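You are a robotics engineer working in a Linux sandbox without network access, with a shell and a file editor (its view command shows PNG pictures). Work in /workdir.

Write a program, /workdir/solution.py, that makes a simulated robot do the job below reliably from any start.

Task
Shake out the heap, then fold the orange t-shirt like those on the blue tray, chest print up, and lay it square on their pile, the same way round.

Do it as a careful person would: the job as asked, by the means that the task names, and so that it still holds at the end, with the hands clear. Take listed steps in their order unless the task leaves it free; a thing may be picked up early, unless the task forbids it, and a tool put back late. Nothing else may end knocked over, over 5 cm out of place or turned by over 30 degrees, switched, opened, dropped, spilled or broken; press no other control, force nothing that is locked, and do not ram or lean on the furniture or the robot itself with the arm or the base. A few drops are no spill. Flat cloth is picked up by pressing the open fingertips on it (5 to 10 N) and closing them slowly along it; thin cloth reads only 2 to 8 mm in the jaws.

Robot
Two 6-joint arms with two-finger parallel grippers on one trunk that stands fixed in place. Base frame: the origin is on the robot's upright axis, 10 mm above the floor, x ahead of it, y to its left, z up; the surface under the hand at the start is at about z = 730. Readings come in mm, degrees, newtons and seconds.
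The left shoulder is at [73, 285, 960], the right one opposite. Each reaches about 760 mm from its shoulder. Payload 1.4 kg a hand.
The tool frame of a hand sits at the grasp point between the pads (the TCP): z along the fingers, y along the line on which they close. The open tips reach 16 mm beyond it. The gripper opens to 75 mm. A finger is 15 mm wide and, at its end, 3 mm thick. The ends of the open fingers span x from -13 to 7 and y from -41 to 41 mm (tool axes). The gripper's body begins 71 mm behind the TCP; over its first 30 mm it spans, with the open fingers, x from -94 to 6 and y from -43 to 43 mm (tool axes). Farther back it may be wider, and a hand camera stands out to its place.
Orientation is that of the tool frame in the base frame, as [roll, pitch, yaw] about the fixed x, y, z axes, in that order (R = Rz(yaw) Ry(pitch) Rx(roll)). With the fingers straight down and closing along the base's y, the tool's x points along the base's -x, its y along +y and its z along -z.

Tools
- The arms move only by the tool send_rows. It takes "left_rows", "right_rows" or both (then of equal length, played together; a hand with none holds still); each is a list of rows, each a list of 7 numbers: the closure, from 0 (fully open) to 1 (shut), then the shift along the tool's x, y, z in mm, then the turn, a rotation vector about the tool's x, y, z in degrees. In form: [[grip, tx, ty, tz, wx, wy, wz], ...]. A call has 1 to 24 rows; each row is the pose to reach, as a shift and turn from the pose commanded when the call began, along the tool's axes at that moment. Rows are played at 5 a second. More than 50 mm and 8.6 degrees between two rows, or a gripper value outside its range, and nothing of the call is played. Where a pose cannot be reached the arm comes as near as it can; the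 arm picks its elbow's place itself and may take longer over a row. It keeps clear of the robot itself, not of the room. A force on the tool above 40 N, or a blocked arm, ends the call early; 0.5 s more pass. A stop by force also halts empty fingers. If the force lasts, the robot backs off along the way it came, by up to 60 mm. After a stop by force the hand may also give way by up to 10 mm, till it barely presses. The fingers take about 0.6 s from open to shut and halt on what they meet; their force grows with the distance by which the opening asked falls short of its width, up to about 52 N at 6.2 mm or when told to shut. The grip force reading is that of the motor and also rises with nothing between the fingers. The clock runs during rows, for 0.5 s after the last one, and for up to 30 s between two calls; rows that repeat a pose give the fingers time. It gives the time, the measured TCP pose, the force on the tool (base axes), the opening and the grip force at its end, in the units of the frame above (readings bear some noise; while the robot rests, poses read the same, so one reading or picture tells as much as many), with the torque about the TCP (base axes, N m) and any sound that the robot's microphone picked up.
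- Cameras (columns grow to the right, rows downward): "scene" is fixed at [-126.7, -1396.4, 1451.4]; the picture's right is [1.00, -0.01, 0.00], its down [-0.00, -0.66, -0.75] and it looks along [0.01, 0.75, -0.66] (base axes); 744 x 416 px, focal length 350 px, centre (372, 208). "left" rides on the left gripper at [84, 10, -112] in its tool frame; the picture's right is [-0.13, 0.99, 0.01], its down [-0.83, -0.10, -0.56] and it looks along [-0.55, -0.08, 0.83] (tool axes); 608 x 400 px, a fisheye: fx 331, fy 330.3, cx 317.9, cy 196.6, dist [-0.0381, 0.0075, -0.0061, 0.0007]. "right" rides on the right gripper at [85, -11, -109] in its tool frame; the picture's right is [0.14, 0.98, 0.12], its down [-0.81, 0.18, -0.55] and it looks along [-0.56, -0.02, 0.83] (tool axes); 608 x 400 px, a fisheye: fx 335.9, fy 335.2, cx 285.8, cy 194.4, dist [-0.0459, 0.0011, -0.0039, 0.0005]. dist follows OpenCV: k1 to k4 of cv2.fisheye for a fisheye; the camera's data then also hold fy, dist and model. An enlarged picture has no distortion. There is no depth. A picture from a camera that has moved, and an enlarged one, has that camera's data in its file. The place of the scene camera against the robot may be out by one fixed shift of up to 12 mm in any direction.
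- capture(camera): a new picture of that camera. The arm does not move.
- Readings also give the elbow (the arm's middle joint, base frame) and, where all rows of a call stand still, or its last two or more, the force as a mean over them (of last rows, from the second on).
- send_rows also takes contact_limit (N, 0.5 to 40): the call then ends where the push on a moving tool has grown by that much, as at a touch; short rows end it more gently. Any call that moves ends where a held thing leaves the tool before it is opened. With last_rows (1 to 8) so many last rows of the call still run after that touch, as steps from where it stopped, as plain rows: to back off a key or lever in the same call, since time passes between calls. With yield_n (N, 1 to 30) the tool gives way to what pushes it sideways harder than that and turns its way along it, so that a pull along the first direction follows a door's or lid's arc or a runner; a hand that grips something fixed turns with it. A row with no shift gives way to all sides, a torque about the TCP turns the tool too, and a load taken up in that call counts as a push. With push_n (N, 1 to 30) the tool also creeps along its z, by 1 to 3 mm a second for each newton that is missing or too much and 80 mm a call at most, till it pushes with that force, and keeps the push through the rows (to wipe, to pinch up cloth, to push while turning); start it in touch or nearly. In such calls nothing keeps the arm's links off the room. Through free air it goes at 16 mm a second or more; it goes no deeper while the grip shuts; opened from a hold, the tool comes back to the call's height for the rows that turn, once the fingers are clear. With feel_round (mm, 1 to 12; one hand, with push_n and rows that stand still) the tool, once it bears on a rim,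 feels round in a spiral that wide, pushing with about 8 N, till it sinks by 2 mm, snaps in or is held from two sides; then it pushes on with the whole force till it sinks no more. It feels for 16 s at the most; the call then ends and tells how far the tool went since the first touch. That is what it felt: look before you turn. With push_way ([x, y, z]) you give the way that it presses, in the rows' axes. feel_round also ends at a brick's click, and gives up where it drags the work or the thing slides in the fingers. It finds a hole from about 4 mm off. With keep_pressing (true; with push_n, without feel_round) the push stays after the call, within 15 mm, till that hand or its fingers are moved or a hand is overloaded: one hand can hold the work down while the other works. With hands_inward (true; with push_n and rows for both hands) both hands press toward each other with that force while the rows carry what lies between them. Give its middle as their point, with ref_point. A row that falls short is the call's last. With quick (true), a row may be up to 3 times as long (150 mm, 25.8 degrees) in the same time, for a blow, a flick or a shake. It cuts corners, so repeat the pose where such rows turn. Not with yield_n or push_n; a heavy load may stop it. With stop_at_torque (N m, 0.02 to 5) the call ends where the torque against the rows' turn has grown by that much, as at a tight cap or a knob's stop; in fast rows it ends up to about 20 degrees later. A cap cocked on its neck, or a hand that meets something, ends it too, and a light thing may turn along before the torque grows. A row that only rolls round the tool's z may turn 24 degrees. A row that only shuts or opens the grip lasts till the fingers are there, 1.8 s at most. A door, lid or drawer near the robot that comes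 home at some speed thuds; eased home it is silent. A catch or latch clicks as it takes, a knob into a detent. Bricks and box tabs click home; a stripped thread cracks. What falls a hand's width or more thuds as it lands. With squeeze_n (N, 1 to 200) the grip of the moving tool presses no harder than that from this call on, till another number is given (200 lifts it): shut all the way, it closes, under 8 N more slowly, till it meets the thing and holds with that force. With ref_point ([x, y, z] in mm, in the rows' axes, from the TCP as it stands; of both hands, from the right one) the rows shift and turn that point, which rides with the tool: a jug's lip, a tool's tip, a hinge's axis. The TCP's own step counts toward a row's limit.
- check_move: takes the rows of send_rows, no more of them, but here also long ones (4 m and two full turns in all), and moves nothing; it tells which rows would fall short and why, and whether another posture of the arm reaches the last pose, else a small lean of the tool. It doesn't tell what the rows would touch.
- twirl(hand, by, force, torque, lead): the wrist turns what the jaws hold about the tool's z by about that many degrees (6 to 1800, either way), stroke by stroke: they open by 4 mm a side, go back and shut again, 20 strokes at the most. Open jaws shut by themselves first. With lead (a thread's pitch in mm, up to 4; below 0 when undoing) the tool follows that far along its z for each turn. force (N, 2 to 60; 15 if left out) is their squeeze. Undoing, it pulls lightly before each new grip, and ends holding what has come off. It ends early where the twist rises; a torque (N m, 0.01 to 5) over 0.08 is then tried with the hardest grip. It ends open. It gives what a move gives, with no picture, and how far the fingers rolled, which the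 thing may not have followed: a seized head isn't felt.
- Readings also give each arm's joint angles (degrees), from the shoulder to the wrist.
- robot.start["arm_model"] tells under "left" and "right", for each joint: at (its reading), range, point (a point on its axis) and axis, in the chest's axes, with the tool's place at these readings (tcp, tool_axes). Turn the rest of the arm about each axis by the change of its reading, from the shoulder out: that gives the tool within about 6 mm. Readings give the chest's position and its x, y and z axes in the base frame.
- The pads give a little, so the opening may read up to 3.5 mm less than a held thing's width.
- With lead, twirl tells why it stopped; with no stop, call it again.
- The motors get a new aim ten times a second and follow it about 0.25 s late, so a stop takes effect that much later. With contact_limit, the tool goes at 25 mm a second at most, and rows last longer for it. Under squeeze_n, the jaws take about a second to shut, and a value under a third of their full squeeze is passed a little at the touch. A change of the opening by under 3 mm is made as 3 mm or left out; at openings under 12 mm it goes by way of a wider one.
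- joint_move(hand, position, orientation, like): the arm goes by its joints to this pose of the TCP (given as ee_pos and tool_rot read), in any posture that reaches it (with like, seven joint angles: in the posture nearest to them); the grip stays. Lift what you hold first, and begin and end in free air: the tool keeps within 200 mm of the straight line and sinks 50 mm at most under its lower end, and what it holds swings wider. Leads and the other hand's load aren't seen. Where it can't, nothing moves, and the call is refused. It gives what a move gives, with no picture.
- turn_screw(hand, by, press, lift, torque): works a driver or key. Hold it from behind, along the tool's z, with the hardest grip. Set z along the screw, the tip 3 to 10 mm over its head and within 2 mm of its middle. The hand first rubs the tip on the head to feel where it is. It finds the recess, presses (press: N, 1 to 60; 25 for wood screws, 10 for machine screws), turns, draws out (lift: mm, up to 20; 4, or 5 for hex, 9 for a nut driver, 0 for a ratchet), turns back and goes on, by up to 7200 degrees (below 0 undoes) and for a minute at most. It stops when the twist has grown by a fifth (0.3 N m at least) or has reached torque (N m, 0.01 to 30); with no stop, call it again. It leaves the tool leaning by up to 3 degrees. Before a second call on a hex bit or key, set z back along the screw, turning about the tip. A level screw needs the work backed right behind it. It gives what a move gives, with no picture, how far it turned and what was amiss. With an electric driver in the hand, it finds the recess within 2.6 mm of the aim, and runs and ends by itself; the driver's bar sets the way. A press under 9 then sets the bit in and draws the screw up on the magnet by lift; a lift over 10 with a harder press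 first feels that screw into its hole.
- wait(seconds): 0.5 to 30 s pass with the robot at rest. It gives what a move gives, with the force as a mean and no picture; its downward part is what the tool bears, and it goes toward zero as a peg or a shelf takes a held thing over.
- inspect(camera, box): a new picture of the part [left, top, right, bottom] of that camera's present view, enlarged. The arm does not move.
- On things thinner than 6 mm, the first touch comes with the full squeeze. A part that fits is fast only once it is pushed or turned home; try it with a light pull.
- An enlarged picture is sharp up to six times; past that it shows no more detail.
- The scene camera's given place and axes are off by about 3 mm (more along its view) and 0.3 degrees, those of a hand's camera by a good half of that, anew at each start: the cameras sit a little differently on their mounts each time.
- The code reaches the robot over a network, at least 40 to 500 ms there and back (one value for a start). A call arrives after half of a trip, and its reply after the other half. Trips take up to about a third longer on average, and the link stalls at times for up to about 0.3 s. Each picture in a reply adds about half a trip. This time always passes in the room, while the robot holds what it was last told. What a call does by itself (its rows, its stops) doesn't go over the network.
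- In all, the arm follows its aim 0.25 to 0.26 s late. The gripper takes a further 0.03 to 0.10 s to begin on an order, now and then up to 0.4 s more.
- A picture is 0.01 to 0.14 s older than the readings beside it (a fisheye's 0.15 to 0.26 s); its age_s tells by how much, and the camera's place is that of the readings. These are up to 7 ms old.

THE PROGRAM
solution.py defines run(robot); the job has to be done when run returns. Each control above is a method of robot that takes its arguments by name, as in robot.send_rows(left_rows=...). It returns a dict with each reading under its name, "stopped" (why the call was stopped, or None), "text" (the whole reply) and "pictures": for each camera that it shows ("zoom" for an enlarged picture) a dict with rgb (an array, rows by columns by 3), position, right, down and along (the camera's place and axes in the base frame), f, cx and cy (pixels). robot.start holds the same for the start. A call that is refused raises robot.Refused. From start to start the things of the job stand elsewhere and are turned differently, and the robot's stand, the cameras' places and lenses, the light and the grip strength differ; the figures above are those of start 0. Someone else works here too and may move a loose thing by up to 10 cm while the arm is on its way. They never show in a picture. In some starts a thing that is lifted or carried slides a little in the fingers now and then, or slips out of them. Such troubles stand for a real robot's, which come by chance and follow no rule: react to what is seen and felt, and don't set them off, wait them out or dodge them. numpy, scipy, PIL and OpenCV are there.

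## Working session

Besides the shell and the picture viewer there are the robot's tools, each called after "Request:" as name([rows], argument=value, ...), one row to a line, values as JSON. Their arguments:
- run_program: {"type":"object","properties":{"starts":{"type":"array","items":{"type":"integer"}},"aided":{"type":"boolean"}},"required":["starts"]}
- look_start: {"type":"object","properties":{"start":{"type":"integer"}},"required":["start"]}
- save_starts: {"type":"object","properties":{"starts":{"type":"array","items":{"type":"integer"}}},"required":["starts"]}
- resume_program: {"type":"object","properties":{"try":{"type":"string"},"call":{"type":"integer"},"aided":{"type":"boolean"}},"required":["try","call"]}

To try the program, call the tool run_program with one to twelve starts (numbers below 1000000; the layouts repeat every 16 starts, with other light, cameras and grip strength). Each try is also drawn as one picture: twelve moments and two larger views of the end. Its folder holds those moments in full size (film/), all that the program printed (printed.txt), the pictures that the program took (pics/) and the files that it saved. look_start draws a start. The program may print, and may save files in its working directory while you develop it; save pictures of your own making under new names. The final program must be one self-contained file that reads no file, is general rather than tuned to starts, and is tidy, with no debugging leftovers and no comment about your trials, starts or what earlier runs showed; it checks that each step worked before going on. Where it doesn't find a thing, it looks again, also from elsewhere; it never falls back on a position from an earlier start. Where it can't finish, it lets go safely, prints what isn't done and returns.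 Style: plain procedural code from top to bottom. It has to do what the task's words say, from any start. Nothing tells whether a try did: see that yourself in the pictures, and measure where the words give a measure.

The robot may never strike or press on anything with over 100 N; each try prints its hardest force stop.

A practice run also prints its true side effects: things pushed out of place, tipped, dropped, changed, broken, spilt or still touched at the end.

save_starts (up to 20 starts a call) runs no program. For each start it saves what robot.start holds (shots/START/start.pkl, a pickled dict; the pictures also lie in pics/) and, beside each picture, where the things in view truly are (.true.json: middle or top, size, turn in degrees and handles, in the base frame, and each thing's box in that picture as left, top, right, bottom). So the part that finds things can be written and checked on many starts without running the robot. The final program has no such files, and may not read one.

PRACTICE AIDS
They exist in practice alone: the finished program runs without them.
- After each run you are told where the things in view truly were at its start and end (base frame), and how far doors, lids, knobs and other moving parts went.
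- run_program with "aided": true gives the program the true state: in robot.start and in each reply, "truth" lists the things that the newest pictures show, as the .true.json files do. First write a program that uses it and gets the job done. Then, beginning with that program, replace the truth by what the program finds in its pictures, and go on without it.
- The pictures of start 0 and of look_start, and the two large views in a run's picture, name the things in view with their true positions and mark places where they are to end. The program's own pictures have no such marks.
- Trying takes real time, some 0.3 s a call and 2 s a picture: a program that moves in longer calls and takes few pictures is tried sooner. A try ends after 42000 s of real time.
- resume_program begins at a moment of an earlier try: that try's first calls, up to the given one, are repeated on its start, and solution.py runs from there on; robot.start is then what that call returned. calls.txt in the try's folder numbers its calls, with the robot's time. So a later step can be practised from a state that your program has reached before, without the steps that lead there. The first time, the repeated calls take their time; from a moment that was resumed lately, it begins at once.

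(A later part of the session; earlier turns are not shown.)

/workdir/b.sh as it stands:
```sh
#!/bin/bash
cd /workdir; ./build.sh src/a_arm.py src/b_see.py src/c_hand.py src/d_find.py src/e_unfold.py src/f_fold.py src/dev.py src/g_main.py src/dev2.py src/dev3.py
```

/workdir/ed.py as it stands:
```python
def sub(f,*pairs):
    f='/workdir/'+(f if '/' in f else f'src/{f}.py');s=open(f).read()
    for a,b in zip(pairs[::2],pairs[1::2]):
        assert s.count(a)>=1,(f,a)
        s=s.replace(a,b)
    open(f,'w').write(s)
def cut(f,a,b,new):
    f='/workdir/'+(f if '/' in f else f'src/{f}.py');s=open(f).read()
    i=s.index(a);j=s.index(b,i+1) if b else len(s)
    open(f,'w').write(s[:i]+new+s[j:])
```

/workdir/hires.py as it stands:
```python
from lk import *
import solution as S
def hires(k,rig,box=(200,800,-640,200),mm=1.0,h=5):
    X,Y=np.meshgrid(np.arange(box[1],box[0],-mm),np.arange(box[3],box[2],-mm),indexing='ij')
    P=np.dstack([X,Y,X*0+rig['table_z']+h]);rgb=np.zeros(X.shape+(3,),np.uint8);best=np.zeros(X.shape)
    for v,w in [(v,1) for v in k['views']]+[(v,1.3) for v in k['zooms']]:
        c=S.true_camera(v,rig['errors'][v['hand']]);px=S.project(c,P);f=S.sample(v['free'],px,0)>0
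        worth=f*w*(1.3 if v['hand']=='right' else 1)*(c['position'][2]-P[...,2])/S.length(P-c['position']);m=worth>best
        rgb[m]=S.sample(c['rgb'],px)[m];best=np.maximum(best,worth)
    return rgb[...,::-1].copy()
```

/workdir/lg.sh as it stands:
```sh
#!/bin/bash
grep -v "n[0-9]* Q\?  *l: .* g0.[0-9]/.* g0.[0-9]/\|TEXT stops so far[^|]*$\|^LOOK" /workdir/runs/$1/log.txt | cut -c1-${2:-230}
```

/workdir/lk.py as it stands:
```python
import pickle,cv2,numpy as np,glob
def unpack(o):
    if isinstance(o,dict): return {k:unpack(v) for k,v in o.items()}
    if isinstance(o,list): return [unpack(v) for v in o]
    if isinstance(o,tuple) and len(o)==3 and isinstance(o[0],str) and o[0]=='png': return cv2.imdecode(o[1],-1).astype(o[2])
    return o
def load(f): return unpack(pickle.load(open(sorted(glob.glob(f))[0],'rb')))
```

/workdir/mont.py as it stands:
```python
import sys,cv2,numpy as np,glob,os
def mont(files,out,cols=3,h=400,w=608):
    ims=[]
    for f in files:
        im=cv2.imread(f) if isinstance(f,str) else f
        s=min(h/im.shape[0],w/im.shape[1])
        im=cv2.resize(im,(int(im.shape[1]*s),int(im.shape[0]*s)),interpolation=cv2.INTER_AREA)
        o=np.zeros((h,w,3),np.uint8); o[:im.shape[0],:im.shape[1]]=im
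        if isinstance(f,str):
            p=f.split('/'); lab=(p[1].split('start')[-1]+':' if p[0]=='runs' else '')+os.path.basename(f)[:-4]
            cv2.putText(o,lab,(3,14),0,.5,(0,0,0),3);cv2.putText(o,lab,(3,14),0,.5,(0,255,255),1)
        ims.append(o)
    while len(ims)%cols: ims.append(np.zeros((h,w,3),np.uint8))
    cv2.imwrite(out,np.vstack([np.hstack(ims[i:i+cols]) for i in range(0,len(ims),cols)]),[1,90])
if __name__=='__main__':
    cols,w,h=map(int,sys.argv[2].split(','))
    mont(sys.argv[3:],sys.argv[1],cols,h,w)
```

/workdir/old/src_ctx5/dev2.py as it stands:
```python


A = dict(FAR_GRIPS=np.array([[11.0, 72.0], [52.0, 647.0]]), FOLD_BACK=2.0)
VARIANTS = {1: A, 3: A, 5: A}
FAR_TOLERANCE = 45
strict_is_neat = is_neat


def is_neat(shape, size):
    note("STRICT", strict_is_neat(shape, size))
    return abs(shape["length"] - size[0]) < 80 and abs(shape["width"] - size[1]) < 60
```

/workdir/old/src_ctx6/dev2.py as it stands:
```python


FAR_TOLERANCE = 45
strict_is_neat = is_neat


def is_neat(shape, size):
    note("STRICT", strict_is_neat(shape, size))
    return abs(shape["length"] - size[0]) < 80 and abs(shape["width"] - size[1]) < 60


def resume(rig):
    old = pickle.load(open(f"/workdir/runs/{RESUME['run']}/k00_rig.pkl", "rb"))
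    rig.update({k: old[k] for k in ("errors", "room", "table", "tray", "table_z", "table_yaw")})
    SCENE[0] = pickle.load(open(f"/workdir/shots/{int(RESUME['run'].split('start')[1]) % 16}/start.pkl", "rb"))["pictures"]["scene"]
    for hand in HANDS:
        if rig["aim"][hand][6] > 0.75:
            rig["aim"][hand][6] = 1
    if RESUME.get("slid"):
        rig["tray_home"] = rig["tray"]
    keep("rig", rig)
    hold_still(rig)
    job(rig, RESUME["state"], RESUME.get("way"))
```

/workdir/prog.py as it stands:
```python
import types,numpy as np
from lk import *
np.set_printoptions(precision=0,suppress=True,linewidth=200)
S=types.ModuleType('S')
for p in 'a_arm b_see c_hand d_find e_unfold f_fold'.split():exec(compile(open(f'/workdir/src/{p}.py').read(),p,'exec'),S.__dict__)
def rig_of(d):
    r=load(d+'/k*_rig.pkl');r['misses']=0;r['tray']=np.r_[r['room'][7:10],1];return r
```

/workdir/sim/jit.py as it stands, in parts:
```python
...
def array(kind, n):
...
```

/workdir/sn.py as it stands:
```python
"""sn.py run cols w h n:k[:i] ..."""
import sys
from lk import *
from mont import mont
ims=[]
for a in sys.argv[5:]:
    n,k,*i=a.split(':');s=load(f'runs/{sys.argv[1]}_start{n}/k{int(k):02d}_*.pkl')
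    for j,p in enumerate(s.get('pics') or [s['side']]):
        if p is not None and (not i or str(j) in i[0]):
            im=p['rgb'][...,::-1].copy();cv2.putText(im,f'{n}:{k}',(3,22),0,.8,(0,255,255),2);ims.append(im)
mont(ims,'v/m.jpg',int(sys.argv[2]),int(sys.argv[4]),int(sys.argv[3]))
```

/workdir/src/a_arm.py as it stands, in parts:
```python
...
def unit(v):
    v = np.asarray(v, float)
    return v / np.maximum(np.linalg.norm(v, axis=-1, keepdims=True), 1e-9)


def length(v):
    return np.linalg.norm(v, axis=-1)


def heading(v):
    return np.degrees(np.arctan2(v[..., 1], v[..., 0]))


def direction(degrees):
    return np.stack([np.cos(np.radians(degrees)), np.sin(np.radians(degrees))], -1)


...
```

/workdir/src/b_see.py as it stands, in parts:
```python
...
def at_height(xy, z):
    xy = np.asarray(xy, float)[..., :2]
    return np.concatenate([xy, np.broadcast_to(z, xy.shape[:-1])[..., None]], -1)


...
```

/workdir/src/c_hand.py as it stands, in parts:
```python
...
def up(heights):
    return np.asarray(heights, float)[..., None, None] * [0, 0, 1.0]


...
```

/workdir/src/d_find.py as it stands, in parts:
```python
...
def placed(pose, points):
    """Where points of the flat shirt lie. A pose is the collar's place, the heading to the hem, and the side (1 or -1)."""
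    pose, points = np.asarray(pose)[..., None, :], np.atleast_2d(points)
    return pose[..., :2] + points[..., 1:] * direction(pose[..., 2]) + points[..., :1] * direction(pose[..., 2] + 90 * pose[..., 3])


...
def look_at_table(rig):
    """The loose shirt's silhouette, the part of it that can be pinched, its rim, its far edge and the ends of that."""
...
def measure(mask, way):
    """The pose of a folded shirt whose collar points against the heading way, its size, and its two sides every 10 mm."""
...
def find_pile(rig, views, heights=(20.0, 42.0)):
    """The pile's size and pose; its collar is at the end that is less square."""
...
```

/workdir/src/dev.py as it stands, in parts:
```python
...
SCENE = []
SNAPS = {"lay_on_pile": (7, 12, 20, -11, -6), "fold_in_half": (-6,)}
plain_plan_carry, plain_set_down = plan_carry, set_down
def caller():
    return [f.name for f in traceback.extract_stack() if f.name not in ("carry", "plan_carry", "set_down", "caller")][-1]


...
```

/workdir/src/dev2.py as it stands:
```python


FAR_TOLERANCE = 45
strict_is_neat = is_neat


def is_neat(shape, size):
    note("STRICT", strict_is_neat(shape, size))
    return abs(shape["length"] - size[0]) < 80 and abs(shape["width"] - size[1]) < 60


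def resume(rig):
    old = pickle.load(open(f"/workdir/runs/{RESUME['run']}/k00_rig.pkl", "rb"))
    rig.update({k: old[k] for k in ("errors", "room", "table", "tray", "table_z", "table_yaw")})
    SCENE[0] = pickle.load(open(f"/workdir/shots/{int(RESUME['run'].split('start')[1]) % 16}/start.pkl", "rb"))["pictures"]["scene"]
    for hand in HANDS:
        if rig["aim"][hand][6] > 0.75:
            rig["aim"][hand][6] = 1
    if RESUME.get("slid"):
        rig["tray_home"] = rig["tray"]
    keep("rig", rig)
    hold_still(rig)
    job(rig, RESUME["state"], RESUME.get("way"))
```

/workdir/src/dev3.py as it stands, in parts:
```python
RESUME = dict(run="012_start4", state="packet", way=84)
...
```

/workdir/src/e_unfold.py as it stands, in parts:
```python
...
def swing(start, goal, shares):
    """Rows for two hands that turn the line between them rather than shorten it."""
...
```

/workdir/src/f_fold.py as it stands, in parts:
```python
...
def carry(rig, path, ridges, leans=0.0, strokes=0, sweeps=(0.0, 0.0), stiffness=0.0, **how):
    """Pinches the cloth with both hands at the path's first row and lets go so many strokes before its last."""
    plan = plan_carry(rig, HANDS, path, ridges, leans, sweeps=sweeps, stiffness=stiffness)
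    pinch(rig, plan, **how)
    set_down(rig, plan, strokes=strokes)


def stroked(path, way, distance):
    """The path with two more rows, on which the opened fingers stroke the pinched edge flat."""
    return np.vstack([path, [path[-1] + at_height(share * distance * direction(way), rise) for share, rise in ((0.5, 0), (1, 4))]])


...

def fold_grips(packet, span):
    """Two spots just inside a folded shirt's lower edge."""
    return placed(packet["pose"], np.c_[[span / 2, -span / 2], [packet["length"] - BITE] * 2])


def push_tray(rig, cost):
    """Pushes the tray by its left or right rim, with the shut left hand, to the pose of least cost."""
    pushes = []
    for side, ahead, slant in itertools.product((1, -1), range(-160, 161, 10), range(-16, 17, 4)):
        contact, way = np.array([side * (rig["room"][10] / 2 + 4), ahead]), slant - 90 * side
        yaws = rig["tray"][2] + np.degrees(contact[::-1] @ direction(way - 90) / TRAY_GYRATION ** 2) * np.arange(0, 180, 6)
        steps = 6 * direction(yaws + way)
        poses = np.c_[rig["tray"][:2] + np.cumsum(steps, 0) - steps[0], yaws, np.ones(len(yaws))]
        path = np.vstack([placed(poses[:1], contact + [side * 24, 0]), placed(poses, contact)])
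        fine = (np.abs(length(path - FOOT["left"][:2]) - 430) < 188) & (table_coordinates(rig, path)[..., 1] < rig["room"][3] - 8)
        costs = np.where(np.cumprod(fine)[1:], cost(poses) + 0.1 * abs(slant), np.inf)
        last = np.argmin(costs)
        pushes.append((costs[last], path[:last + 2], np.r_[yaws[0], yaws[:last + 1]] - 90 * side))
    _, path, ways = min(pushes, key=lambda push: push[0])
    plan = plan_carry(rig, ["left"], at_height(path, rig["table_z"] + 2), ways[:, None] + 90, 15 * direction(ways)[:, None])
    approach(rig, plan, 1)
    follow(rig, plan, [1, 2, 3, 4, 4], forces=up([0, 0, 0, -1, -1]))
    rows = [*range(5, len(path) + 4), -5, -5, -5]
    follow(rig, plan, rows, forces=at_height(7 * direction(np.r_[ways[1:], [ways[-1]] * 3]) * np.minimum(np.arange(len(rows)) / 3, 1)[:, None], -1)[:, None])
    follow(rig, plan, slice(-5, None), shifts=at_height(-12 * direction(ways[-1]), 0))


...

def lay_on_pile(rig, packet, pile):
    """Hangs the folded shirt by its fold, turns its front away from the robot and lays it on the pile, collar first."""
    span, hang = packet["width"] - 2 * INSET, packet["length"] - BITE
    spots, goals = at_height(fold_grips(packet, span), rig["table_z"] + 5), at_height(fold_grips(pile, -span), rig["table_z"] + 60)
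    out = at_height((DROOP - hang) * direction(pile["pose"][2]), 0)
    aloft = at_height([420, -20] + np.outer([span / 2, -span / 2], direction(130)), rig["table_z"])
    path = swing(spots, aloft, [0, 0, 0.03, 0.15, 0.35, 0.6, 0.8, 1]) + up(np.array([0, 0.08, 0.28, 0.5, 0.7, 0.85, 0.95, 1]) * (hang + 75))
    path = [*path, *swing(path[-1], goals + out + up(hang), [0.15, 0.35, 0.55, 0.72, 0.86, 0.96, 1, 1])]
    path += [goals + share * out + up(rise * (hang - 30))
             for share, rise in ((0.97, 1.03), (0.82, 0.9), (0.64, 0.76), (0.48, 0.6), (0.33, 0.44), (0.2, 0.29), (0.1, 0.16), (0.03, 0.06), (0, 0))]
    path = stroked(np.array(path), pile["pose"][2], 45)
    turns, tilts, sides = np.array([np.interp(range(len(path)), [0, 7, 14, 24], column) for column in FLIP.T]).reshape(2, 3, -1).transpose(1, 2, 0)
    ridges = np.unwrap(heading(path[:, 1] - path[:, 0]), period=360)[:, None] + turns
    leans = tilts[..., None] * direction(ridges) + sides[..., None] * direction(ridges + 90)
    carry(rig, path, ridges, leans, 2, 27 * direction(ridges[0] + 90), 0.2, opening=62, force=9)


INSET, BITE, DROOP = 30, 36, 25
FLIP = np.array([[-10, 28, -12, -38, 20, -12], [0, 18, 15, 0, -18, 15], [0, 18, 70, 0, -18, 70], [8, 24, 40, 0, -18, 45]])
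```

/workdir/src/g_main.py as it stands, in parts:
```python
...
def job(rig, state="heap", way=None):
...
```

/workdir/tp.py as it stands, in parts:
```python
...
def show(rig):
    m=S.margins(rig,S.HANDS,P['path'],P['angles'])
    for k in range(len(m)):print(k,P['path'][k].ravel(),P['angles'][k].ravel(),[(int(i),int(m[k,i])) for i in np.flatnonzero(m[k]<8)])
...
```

View /workdir/v/m1.jpg

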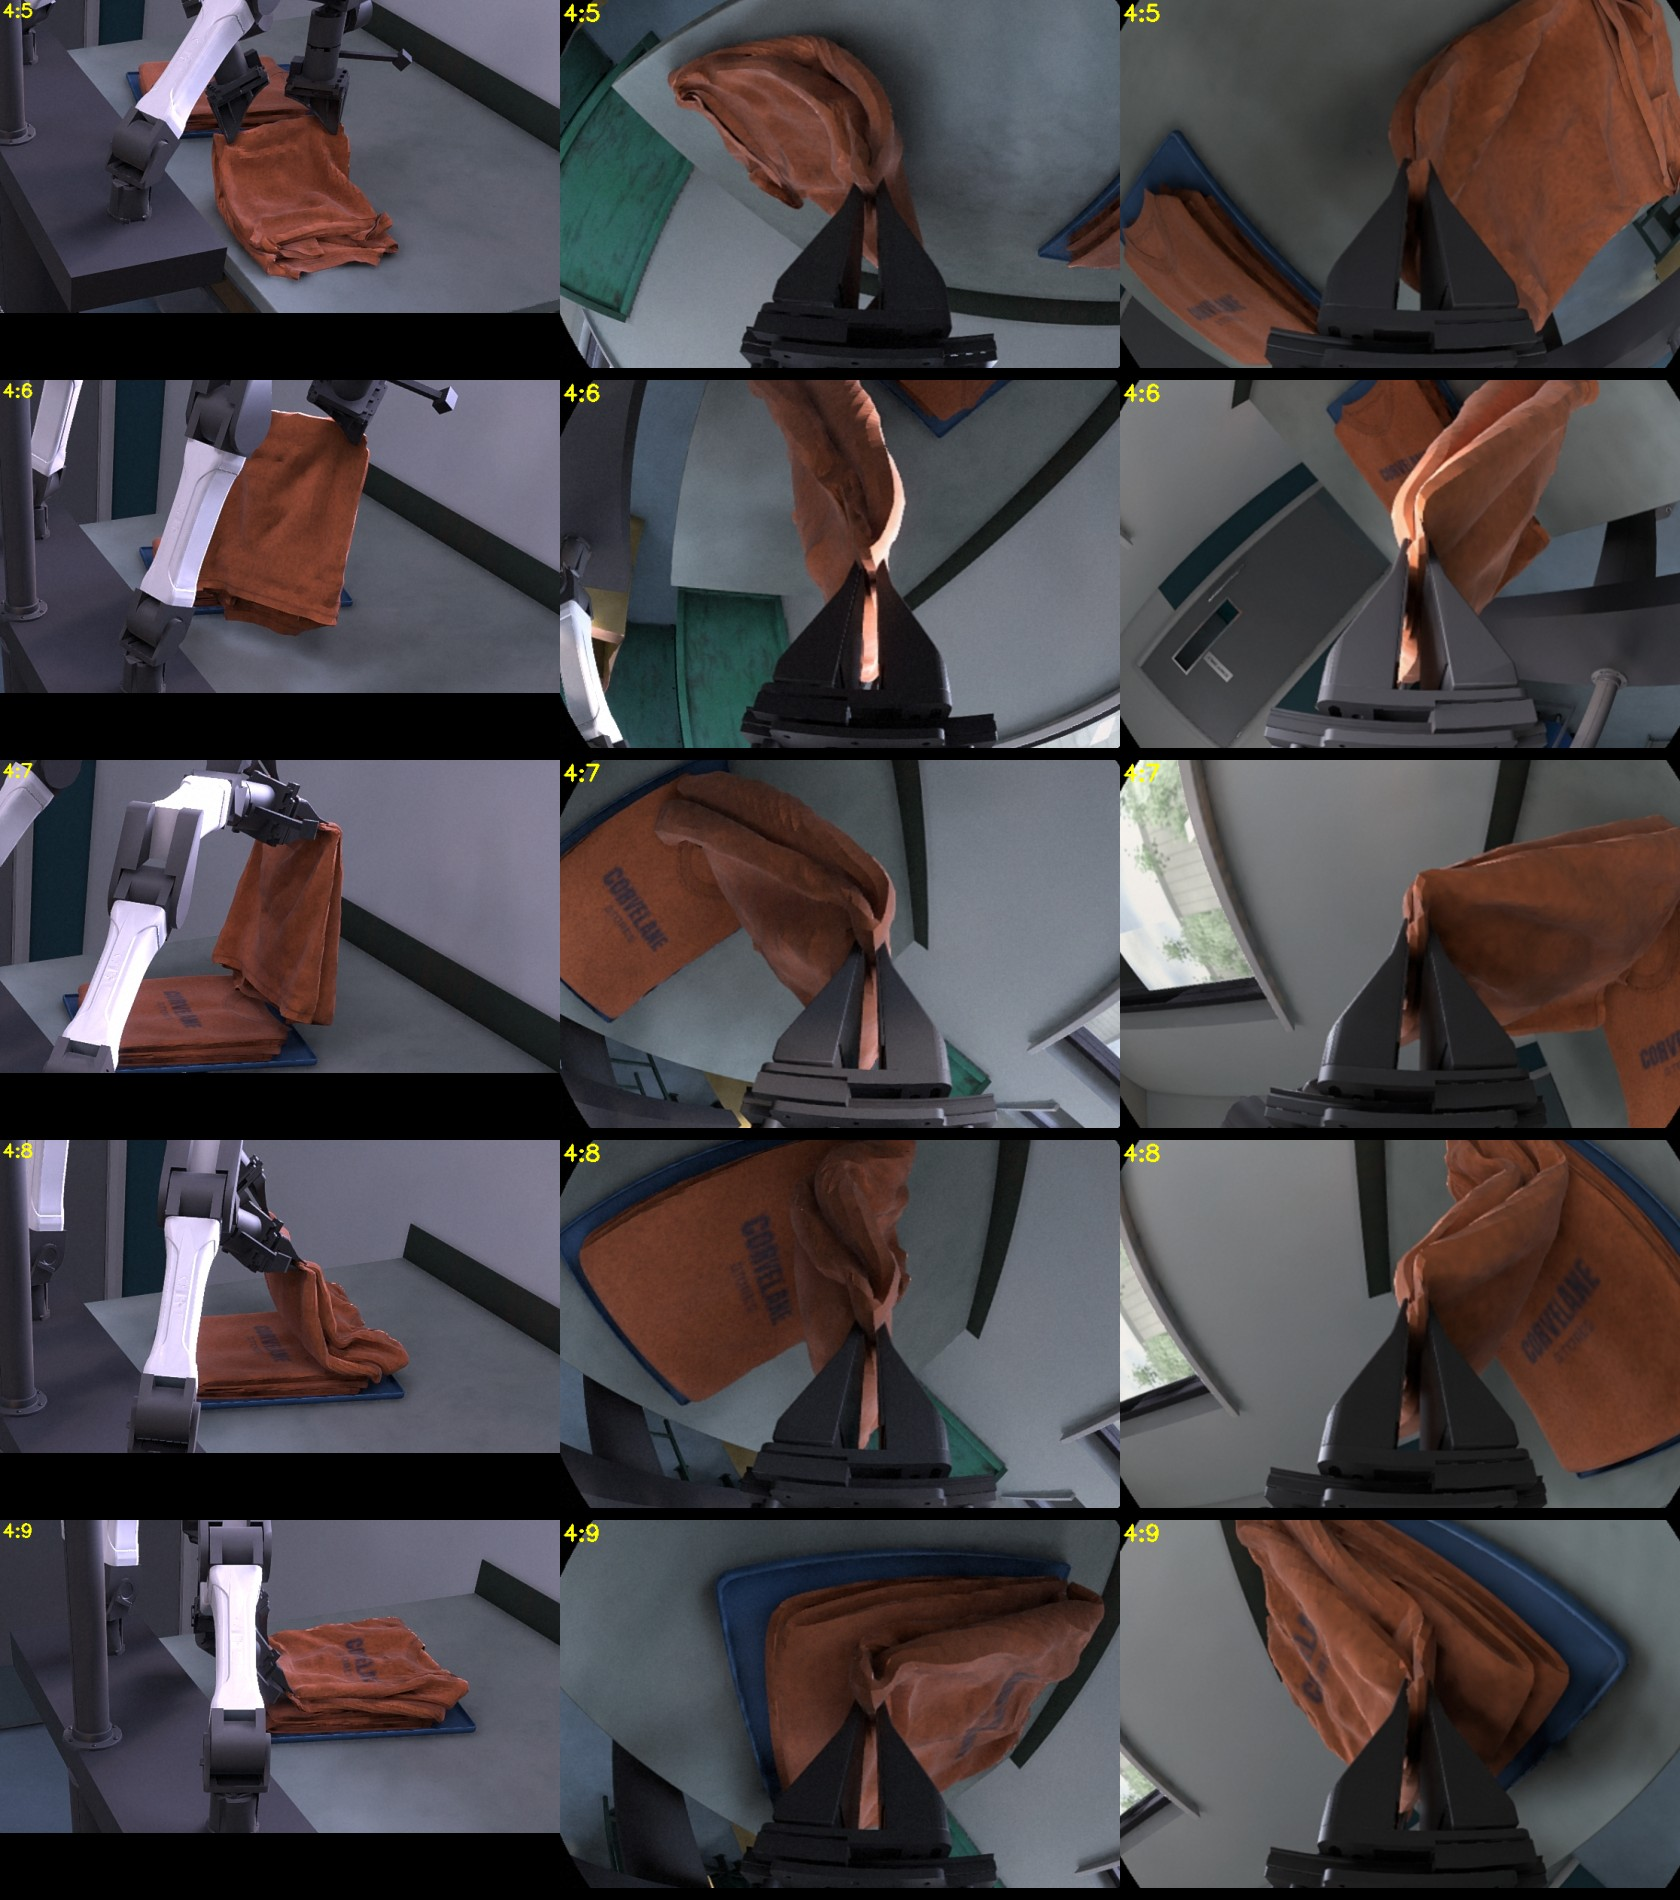

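View /workdir/v/m.jpg

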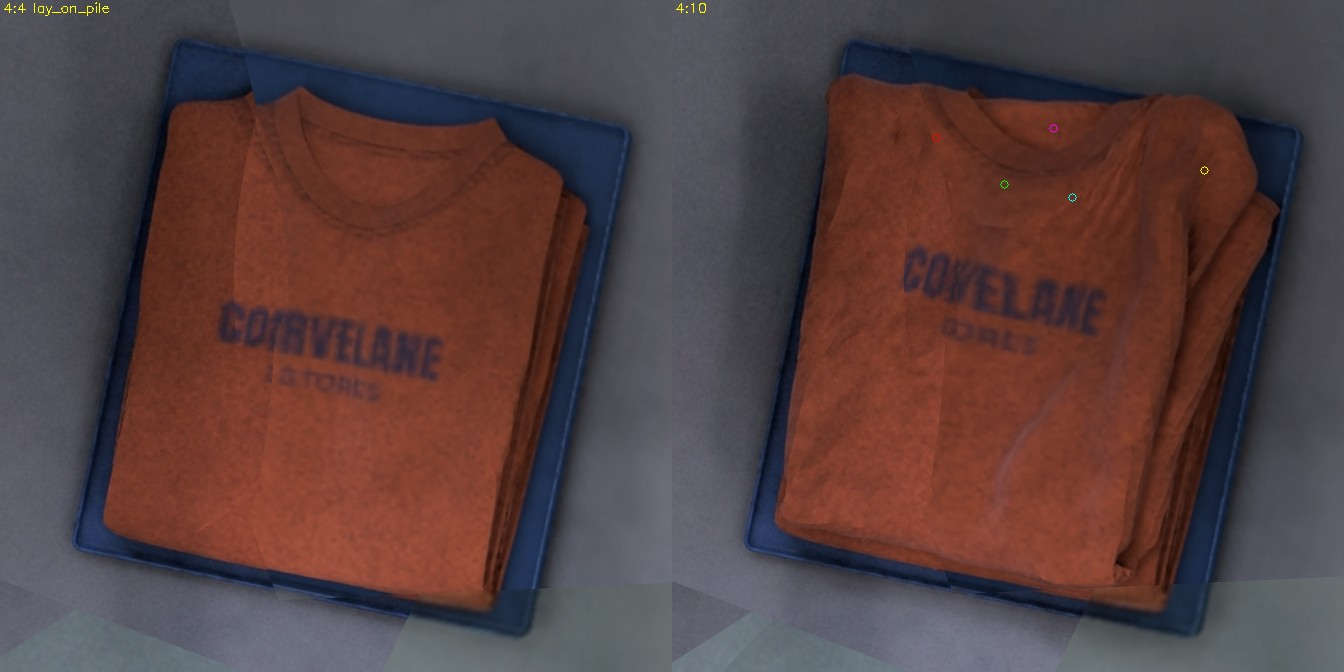

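```bash
cd /workdir; export OMP_NUM_THREADS=1; cat > tr.py <<'E'
"""true corners in the frame of the line between the hands (forward, left, up)"""
import sys
from prog import *
for f in sorted(glob.glob(f'runs/{sys.argv[1]}/k*_snap*')):
    s=load(f);t=s['truth']['orange t-shirt'];tips=s['tips'];l=S.unit((tips[0]-tips[1])*[1,1,0]);R=np.array([np.cross(l,[0,0,1]),l,[0,0,1]])
    print(f.split('/')[-1][:3],S.length(tips[0]-tips[1]).round(),*((np.array(t['own_corners']+[t['neck'],t['middle']])-tips.mean(0))@R.T),np.array(t.get('size')))
print({k:v for k,v in t.items()})
E
python tr.py 020_start4; python sn.py 020 2 900 630 4:6:0 4:7:0 4:8:0 4:9:0
```

```text
Traceback (most recent call last):
  File "/workdir/tr.py", line 6, in <module>
    print(f.split('/')[-1][:3],S.length(tips[0]-tips[1]).round(),*((np.array(t['own_corners']+[t['neck'],t['middle']])-tips.mean(0))@R.T),np.array(t.get('size')))
                                                                                                         ~^^^^^^^^^^
KeyError: 'middle'
```

View /workdir/v/m.jpg

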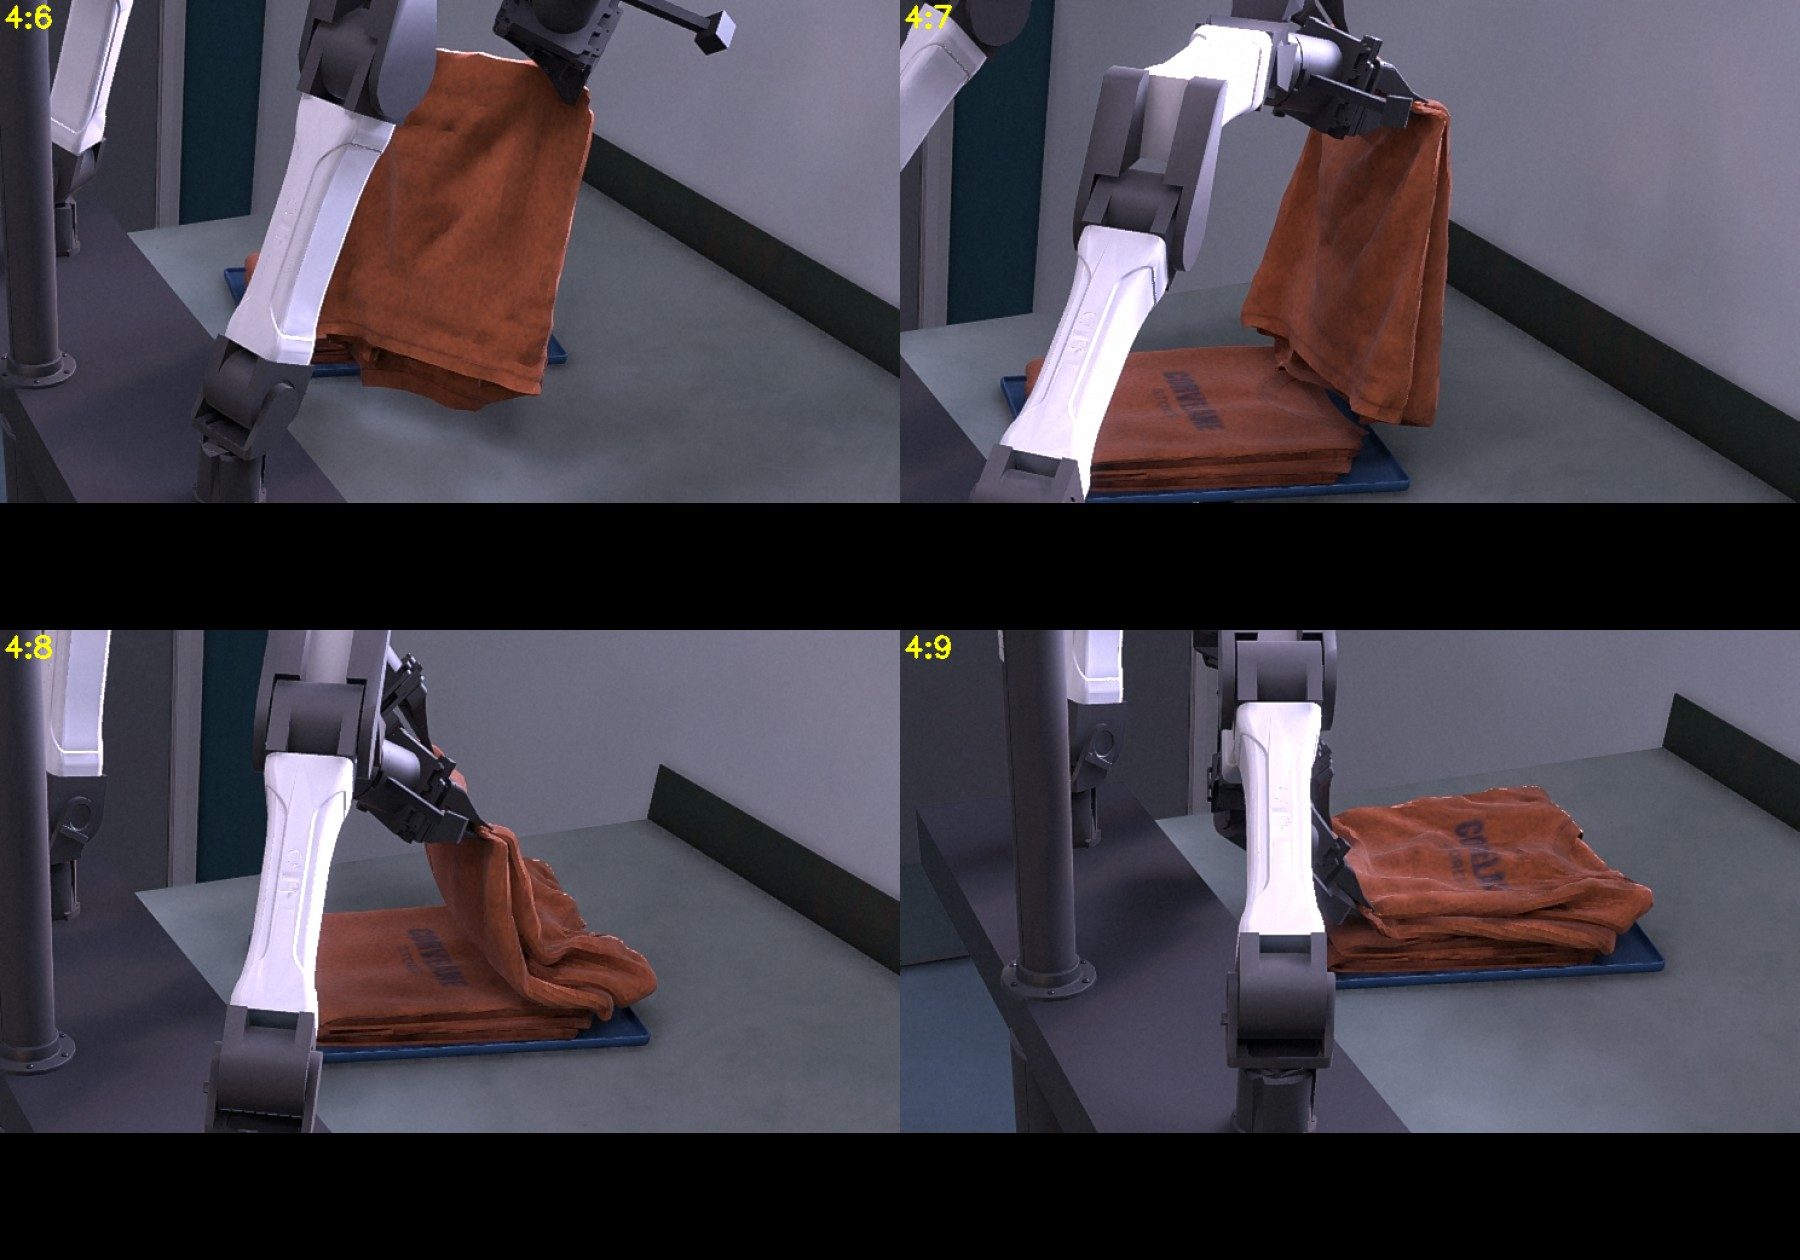

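```bash
cd /workdir; export OMP_NUM_THREADS=1; sed -i "s/,t\['middle'\]//" tr.py; python tr.py 020_start4; python tr.py 018_start4; python tr.py 019_start4
```

```text
k05 201.0 [-235.    6. -101.] [-228.  -76.  -83.] [-135.   73.  -99.] [-132.  -67.  -85.] [-260.   -3. -103.] None
k06 201.0 [  -6.   68. -304.] [  -8.  -81. -289.] [  21.   49. -224.] [ -13.  -43. -239.] [  28.    0. -332.] None
k07 198.0 [  -5.   74. -302.] [  24. -117. -283.] [  25.   26. -236.] [   5.  -28. -246.] [  13.   -6. -309.] None
k08 197.0 [ 141.   71. -167.] [ 157. -113. -174.] [ 138.   20. -149.] [ 132.  -26. -162.] [ 157.   -9. -170.] None
k09 202.0 [259.  74. -13.] [ 273. -115.  -18.] [236.  22.   4.] [236. -26. -10.] [282.  -4. -19.] None
{'name': 'orange t-shirt', 'centre': [514.0, 239.0, 791.0], 'corners': [[653.0, 71.0, 801.0], [667.0, 357.0, 797.0], [385.0, 391.0, 812.0], [344.0, 148.0, 802.0]], 'top_z': 822.0, 'own_corners': [[643.0, 285.0, 783.0], [619.0, 97.0, 778.0], [610.0, 238.0, 800.0], [600.0, 191.0, 786.0]], 'lies_open': 0.26, 'neck': [650.0, 204.0, 777.0]}
k05 190.0 [-40.  50. -27.] [-32. -53. -18.] [ 54.  81. -63.] [ 38. -49. -54.] [-56.  21. -30.] None
k06 185.0 [-43.  48. -29.] [-32. -53. -22.] [ 20.  81. -92.] [ 46. -46. -90.] [-58.  19. -35.] None
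k07 183.0 [ -9.  54. -43.] [-19. -49.   5.] [ -9.  87. -90.] [  44.    6. -111.] [-26.  25. -43.] None
k08 185.0 [-18.  55. -44.] [-22. -48.   7.] [ -6.  88. -94.] [  19.   -2. -115.] [-35.  25. -43.] None
k09 180.0 [-23.  55. -26.] [-18. -50.  13.] [-62.  90. -23.] [-73.  -2. -29.] [-39.  27. -14.] None
{'name': 'orange t-shirt', 'centre': [514.0, 293.0, 790.0], 'corners': [[595.0, 130.0, 812.0], [632.0, 361.0, 813.0], [439.0, 459.0, 774.0], [357.0, 208.0, 791.0]], 'top_z': 847.0, 'own_corners': [[580.0, 299.0, 783.0], [563.0, 195.0, 822.0], [550.0, 341.0, 786.0], [519.0, 254.0, 780.0]], 'lies_open': 0.2, 'neck': [559.0, 275.0, 795.0]}
k05 217.0 [20. 28. 19.] [  0. -60.  24.] [ 50.  85. -26.] [ 37. -53. -12.] [-77.  18. -30.] None
{'name': 'orange t-shirt', 'centre': [421.0, -235.0, 746.0], 'corners': [[513.0, -419.0, 747.0], [575.0, -113.0, 758.0], [323.0, -61.0, 760.0], [276.0, -382.0, 743.0]], 'top_z': 789.0, 'own_corners': [[387.0, -310.0, 784.0], [472.0, -342.0, 789.0], [335.0, -272.0, 739.0], [470.0, -304.0, 753.0]], 'lies_open': 0.25, 'neck': [384.0, -407.0, 735.0]}
```

```bash
cd /workdir; export OMP_NUM_THREADS=1; cat > e1.py <<'E'
from ed import *
cut('f_fold','def fold_grips','def push_tray','')
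cut('f_fold','def lay_on_pile','FLIP = ','''def lay_on_pile(rig, packet, pile):
    """Hangs the folded shirt by its fold, turns its front away from the robot and lays it on the pile, collar first."""
    across, hang = (packet["width"] / 2 - INSET) * np.array([1, -1]), packet["length"]
    spots = at_height(placed(packet["pose"], np.c_[across, [hang - BITE] * 2]), rig["table_z"] + 5)
    aloft = at_height([420, -20] + np.outer(across, direction(130)), rig["table_z"])
    first, last = (at_height(placed(pile["pose"], np.c_[-TAUT * across, [down] * 2]), rig["table_z"] + 44) for down in (FIRST, (hang + pile["length"]) / 2 - 8))
    path = swing(spots, aloft, [0, 0, 0.03, 0.15, 0.35, 0.6, 0.8, 1]) + up(np.array([0, 0.08, 0.28, 0.5, 0.7, 0.85, 0.95, 1]) * (hang + 65))
    path = [*path, *swing(path[-1], first + up(hang + 15), [0.15, 0.35, 0.55, 0.72, 0.86, 0.96, 1, 1])]
    path += [first + share * (last - first) + up(rise * hang) for share, rise in TRAIL]
    path = stroked(np.array(path), pile["pose"][2], 45)
    turns, tilts, sides = np.array([np.interp(range(len(path)), [0, 7, 14, 24], column) for column in FLIP.T]).reshape(2, 3, -1).transpose(1, 2, 0)
    ridges = np.unwrap(heading(path[:, 1] - path[:, 0]), period=360)[:, None] + turns
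    leans = tilts[..., None] * direction(ridges) + sides[..., None] * direction(ridges + 90)
    carry(rig, path, ridges, leans, 2, 27 * direction(ridges[0] + 90), 0.2, opening=62, force=9)


INSET, BITE, FIRST, TAUT = 30, 36, 0, 1.03
TRAIL = ((0.03, 0.97), (0.14, 0.9), (0.29, 0.82), (0.46, 0.71), (0.63, 0.57), (0.78, 0.42), (0.89, 0.27), (0.96, 0.14), (1, 0.045))
''')
sub('dev','(7, 12, 20, -11, -6)','(20, -12, -6)')
sub('dev2','    job(rig, RESUME','''    if "sight" in RESUME:
        return quick(rig)
    job(rig, RESUME''')
open('src/dev2.py','a').write('''

def unpack(o):
    if isinstance(o, dict):
        return {k: unpack(v) for k, v in o.items()}
    if isinstance(o, list):
        return [unpack(v) for v in o]
    if isinstance(o, tuple) and len(o) == 3 and isinstance(o[0], str) and o[0] == "png":
        return cv2.imdecode(o[1], -1).astype(o[2])
    return o


def quick(rig):
    """one op from a saved look, maybe from the middle of its plan"""
    global look, pinch, set_down
    k = unpack(pickle.load(open("/workdir/runs/" + RESUME["sight"] + "_look.pkl", "rb")))
    rig["tray"], real, down = k["tray"], look, set_down
    look = lambda rig: k["views"]
    sight = look_at_table(rig)
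    look = real
    if "row" in RESUME:
        pinch = lambda *a, **k: None
        set_down = lambda rig, plan, first=5, **k: down(rig, plan, RESUME["row"], **k)
    RESUME["op"](rig, sight)
    look(rig)
''')
sub('dev','not in ("carry", ','not in ("<lambda>", "carry", ')
E
PYTHONPATH=/workdir python e1.py; sed -n 566,590p runs/020_start4/calls.txt | cut -c1-100; head -3 runs/020_start4/calls.txt | cut -c1-200
```

```text
566 590.8 s capture
567 591.0 s capture
568 591.1 s inspect
569 591.2 s inspect
570 591.4 s inspect
571 598.4 s send_rows
572 602.3 s send_rows
573 603.8 s send_rows
574 603.9 s inspect
575 604.0 s capture
576 604.1 s capture
577 605.8 s send_rows
578 605.9 s inspect
579 606.0 s capture
580 606.2 s capture
581 608.5 s send_rows
582 608.6 s inspect
583 608.7 s capture
584 608.9 s capture
585 610.3 s send_rows
586 610.4 s inspect
587 610.6 s capture
588 610.7 s capture
589 612.4 s send_rows
590 612.5 s inspect
1 0.8 s joint_move
2 1.6 s joint_move
3 3.4 s send_rows
```

```bash
cd /workdir; export OMP_NUM_THREADS=1; cat > src/dev3.py <<'E'
RESUME = dict(run="012_start4", sight="020_start4/k04", row=12, op=lambda rig, sight: lay_on_pile(rig, measure(sight["shirt"], 84), find_pile(rig, sight["views"])))
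E
./b.sh; cat > t1.py <<'E'
import tp
from tp import *
rig=rig_of('runs/012_start4');tp.res=[];k=load('runs/020_start4/k04_look.pkl');rig['tray']=k['tray'];S.look=lambda rig:k['views'];s=S.look_at_table(rig)
pile=S.find_pile(rig,s['views']);print(pile['pose'],pile['length'])
S.lay_on_pile(rig,S.measure(s['shirt'],84),pile);show(rig)
E
python t1.py | sed -n '1p;6p;13,32p'
```

```text
[668. 206. 169.   1.] 341.21919955003443
4 [ 327. -121.  736.  530. -138.  736.] [-15.  27. -12. 136. -15.  12.] [(19, 5), (93, 6), (94, 6), (95, 5)]
11 [ 355.   58. 1136.  485.  -98. 1136.] [-53.  27.  26. 126.  20. -39.] [(9, 7)]
12 [ 402.  100. 1135.  512.  -73. 1135.] [-60.  21.  31. 119.  22. -45.] []
13 [ 468.  154. 1134.  545.  -36. 1134.] [-68.  18.  35. 111.  23. -50.] []
14 [ 535.  206. 1133.  577.    3. 1133.] [-77.  17.  40. 101.  23. -57.] []
15 [ 593.  246. 1132.  604.   39. 1132.] [-86.  17.  44.  93.  23. -64.] []
16 [ 640.  278. 1131.  626.   70. 1131.] [-92.  17.  49.  86.  23. -71.] []
17 [ 674.  300. 1130.  641.   93. 1130.] [-97.  17.  53.  82.  24. -79.] []
18 [ 688.  309. 1130.  647.  103. 1130.] [-99.  17.  56.  81.  25. -84.] []
19 [ 688.  309. 1130.  647.  103. 1130.] [-99.  17.  56.  80.  25. -85.] []
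20 [ 678.  311. 1105.  637.  105. 1105.] [-99.  18.  54.  79.  24. -81.] []
21 [ 642.  318. 1081.  602.  112. 1081.] [-99.  19.  51.  78.  23. -74.] []
22 [ 593.  328. 1054.  553.  122. 1054.] [-98.  19.  49.  78.  23. -69.] []
23 [ 538.  338. 1016.  497.  133. 1016.] [-97.  19.  45.  78.  23. -63.] []
24 [482. 349. 969. 442. 144. 969.] [-95.  19.  42.  78.  23. -58.] []
25 [433. 359. 918. 393. 153. 918.] [-92.  19.  38.  78.  23. -52.] []
26 [397. 366. 866. 357. 161. 866.] [-90.  18.  34.  78.  23. -47.] []
27 [375. 371. 822. 334. 165. 822.] [-89.  18.  30.  78.  23. -41.] [(11, 7)]
28 [362. 373. 790. 321. 168. 790.] [-88.  18.  27.  78.  23. -36.] [(11, 7)]
29 [340. 378. 790. 299. 172. 790.] [-86.  17.  24.  78.  23. -30.] [(11, 7)]
30 [317. 382. 794. 277. 176. 794.] [-85.  15.  22.  80.  23. -23.] [(11, 7), (62, 7)]
```

Request:
resume_program(try="020_start4", call=577, aided=true)

```text
start 4: the program ran to its end; ended at 635 s after 36 calls; force stops 0; side effects: shirt tray was pushed out of place; picture: runs/021_start4/film.png
truly, at the start (base frame, mm): orange t-shirt middle [501.0, -322.0, 776.0], its own corners (two of the hem, then the upper outer ends) [[457.0, -378.0, 735.0], [474.0, -330.0, 735.0], [590.0, -371.0, 740.0], [442.0, -411.0, 735.0]], the middle of its top edge [418.0, -236.0, 737.0], 13% lying open
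truly, at the end (base frame, mm): orange t-shirt middle [487.0, 250.0, 787.0], its own corners (two of the hem, then the upper outer ends) [[628.0, 299.0, 793.0], [596.0, 102.0, 788.0], [573.0, 232.0, 798.0], [565.0, 209.0, 781.0]], the middle of its top edge [676.0, 230.0, 776.0], 31% lying open; folded orange t-shirt middle [510.0, 241.0, 765.0]
```

```bash
cd /workdir; export OMP_NUM_THREADS=1; cat > fin.sh <<'E'
#!/bin/bash
# fin.sh run start snaps... : side snaps and the last look on the pile
cd /workdir; export OMP_NUM_THREADS=1; r=$1; n=$2; shift 2
./lg.sh ${r}_start$n | grep "SNAP\|TROUBLE\|TEXT"; tail -3 runs/${r}_start$n/printed.txt; python tr.py ${r}_start$n
last=$(ls runs/${r}_start$n/k*_look.pkl | tail -1 | sed 's/.*\/k0\?\([0-9]*\)_.*/\1/')
python sn.py $r 2 560 390 $(for k in "$@" $last; do echo $n:$k:0; done); cp v/m.jpg v/m1.jpg
BOX=${BOX:-"(270,740,0,470)"} H=60 python vw.py $r $n 1 0.6 $last
python -c "
import cv2,numpy as np
a,b=cv2.imread('v/m1.jpg'),cv2.imread('v/m.jpg');h=max(len(a),len(b));cv2.imwrite('v/m.jpg',np.hstack([np.pad(x,((0,h-len(x)),(0,0),(0,0))) for x in (a,b)]))"
E
chmod +x fin.sh; ./fin.sh 021 4 1 2 3
```

```text
SNAP 1 lay_on_pile [ 682.2  301.9 1118.1  646.8  104.8 1122.8]
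SNAP 2 lay_on_pile [ 591.2  323.7 1047.8  552.7  125.9 1043.2]
SNAP 3 lay_on_pile [366.7 370.2 795.8 326.6 168.2 797.3]
k01 200.0 [   8.   80. -308.] [  33. -114. -278.] [  28.   18. -237.] [   5.  -29. -246.] [  50.    3. -323.] None
k02 202.0 [  65.   79. -262.] [  72.  -95. -269.] [  27.    7. -247.] [  -2.  -16. -253.] [ 130.   28. -293.] None
k03 206.0 [268.  84.  -4.] [ 274. -116.   -9.] [227.   7.   1.] [225. -17. -16.] [330.  26. -21.] None
{'name': 'orange t-shirt', 'centre': [486.0, 250.0, 788.0], 'corners': [[628.0, 89.0, 790.0], [684.0, 371.0, 776.0], [358.0, 398.0, 813.0], [318.0, 152.0, 806.0]], 'top_z': 823.0, 'own_corners': [[626.0, 299.0, 793.0], [593.0, 102.0, 788.0], [571.0, 232.0, 798.0], [564.0, 209.0, 781.0]], 'lies_open': 0.3, 'neck': [675.0, 230.0, 776.0]}
```

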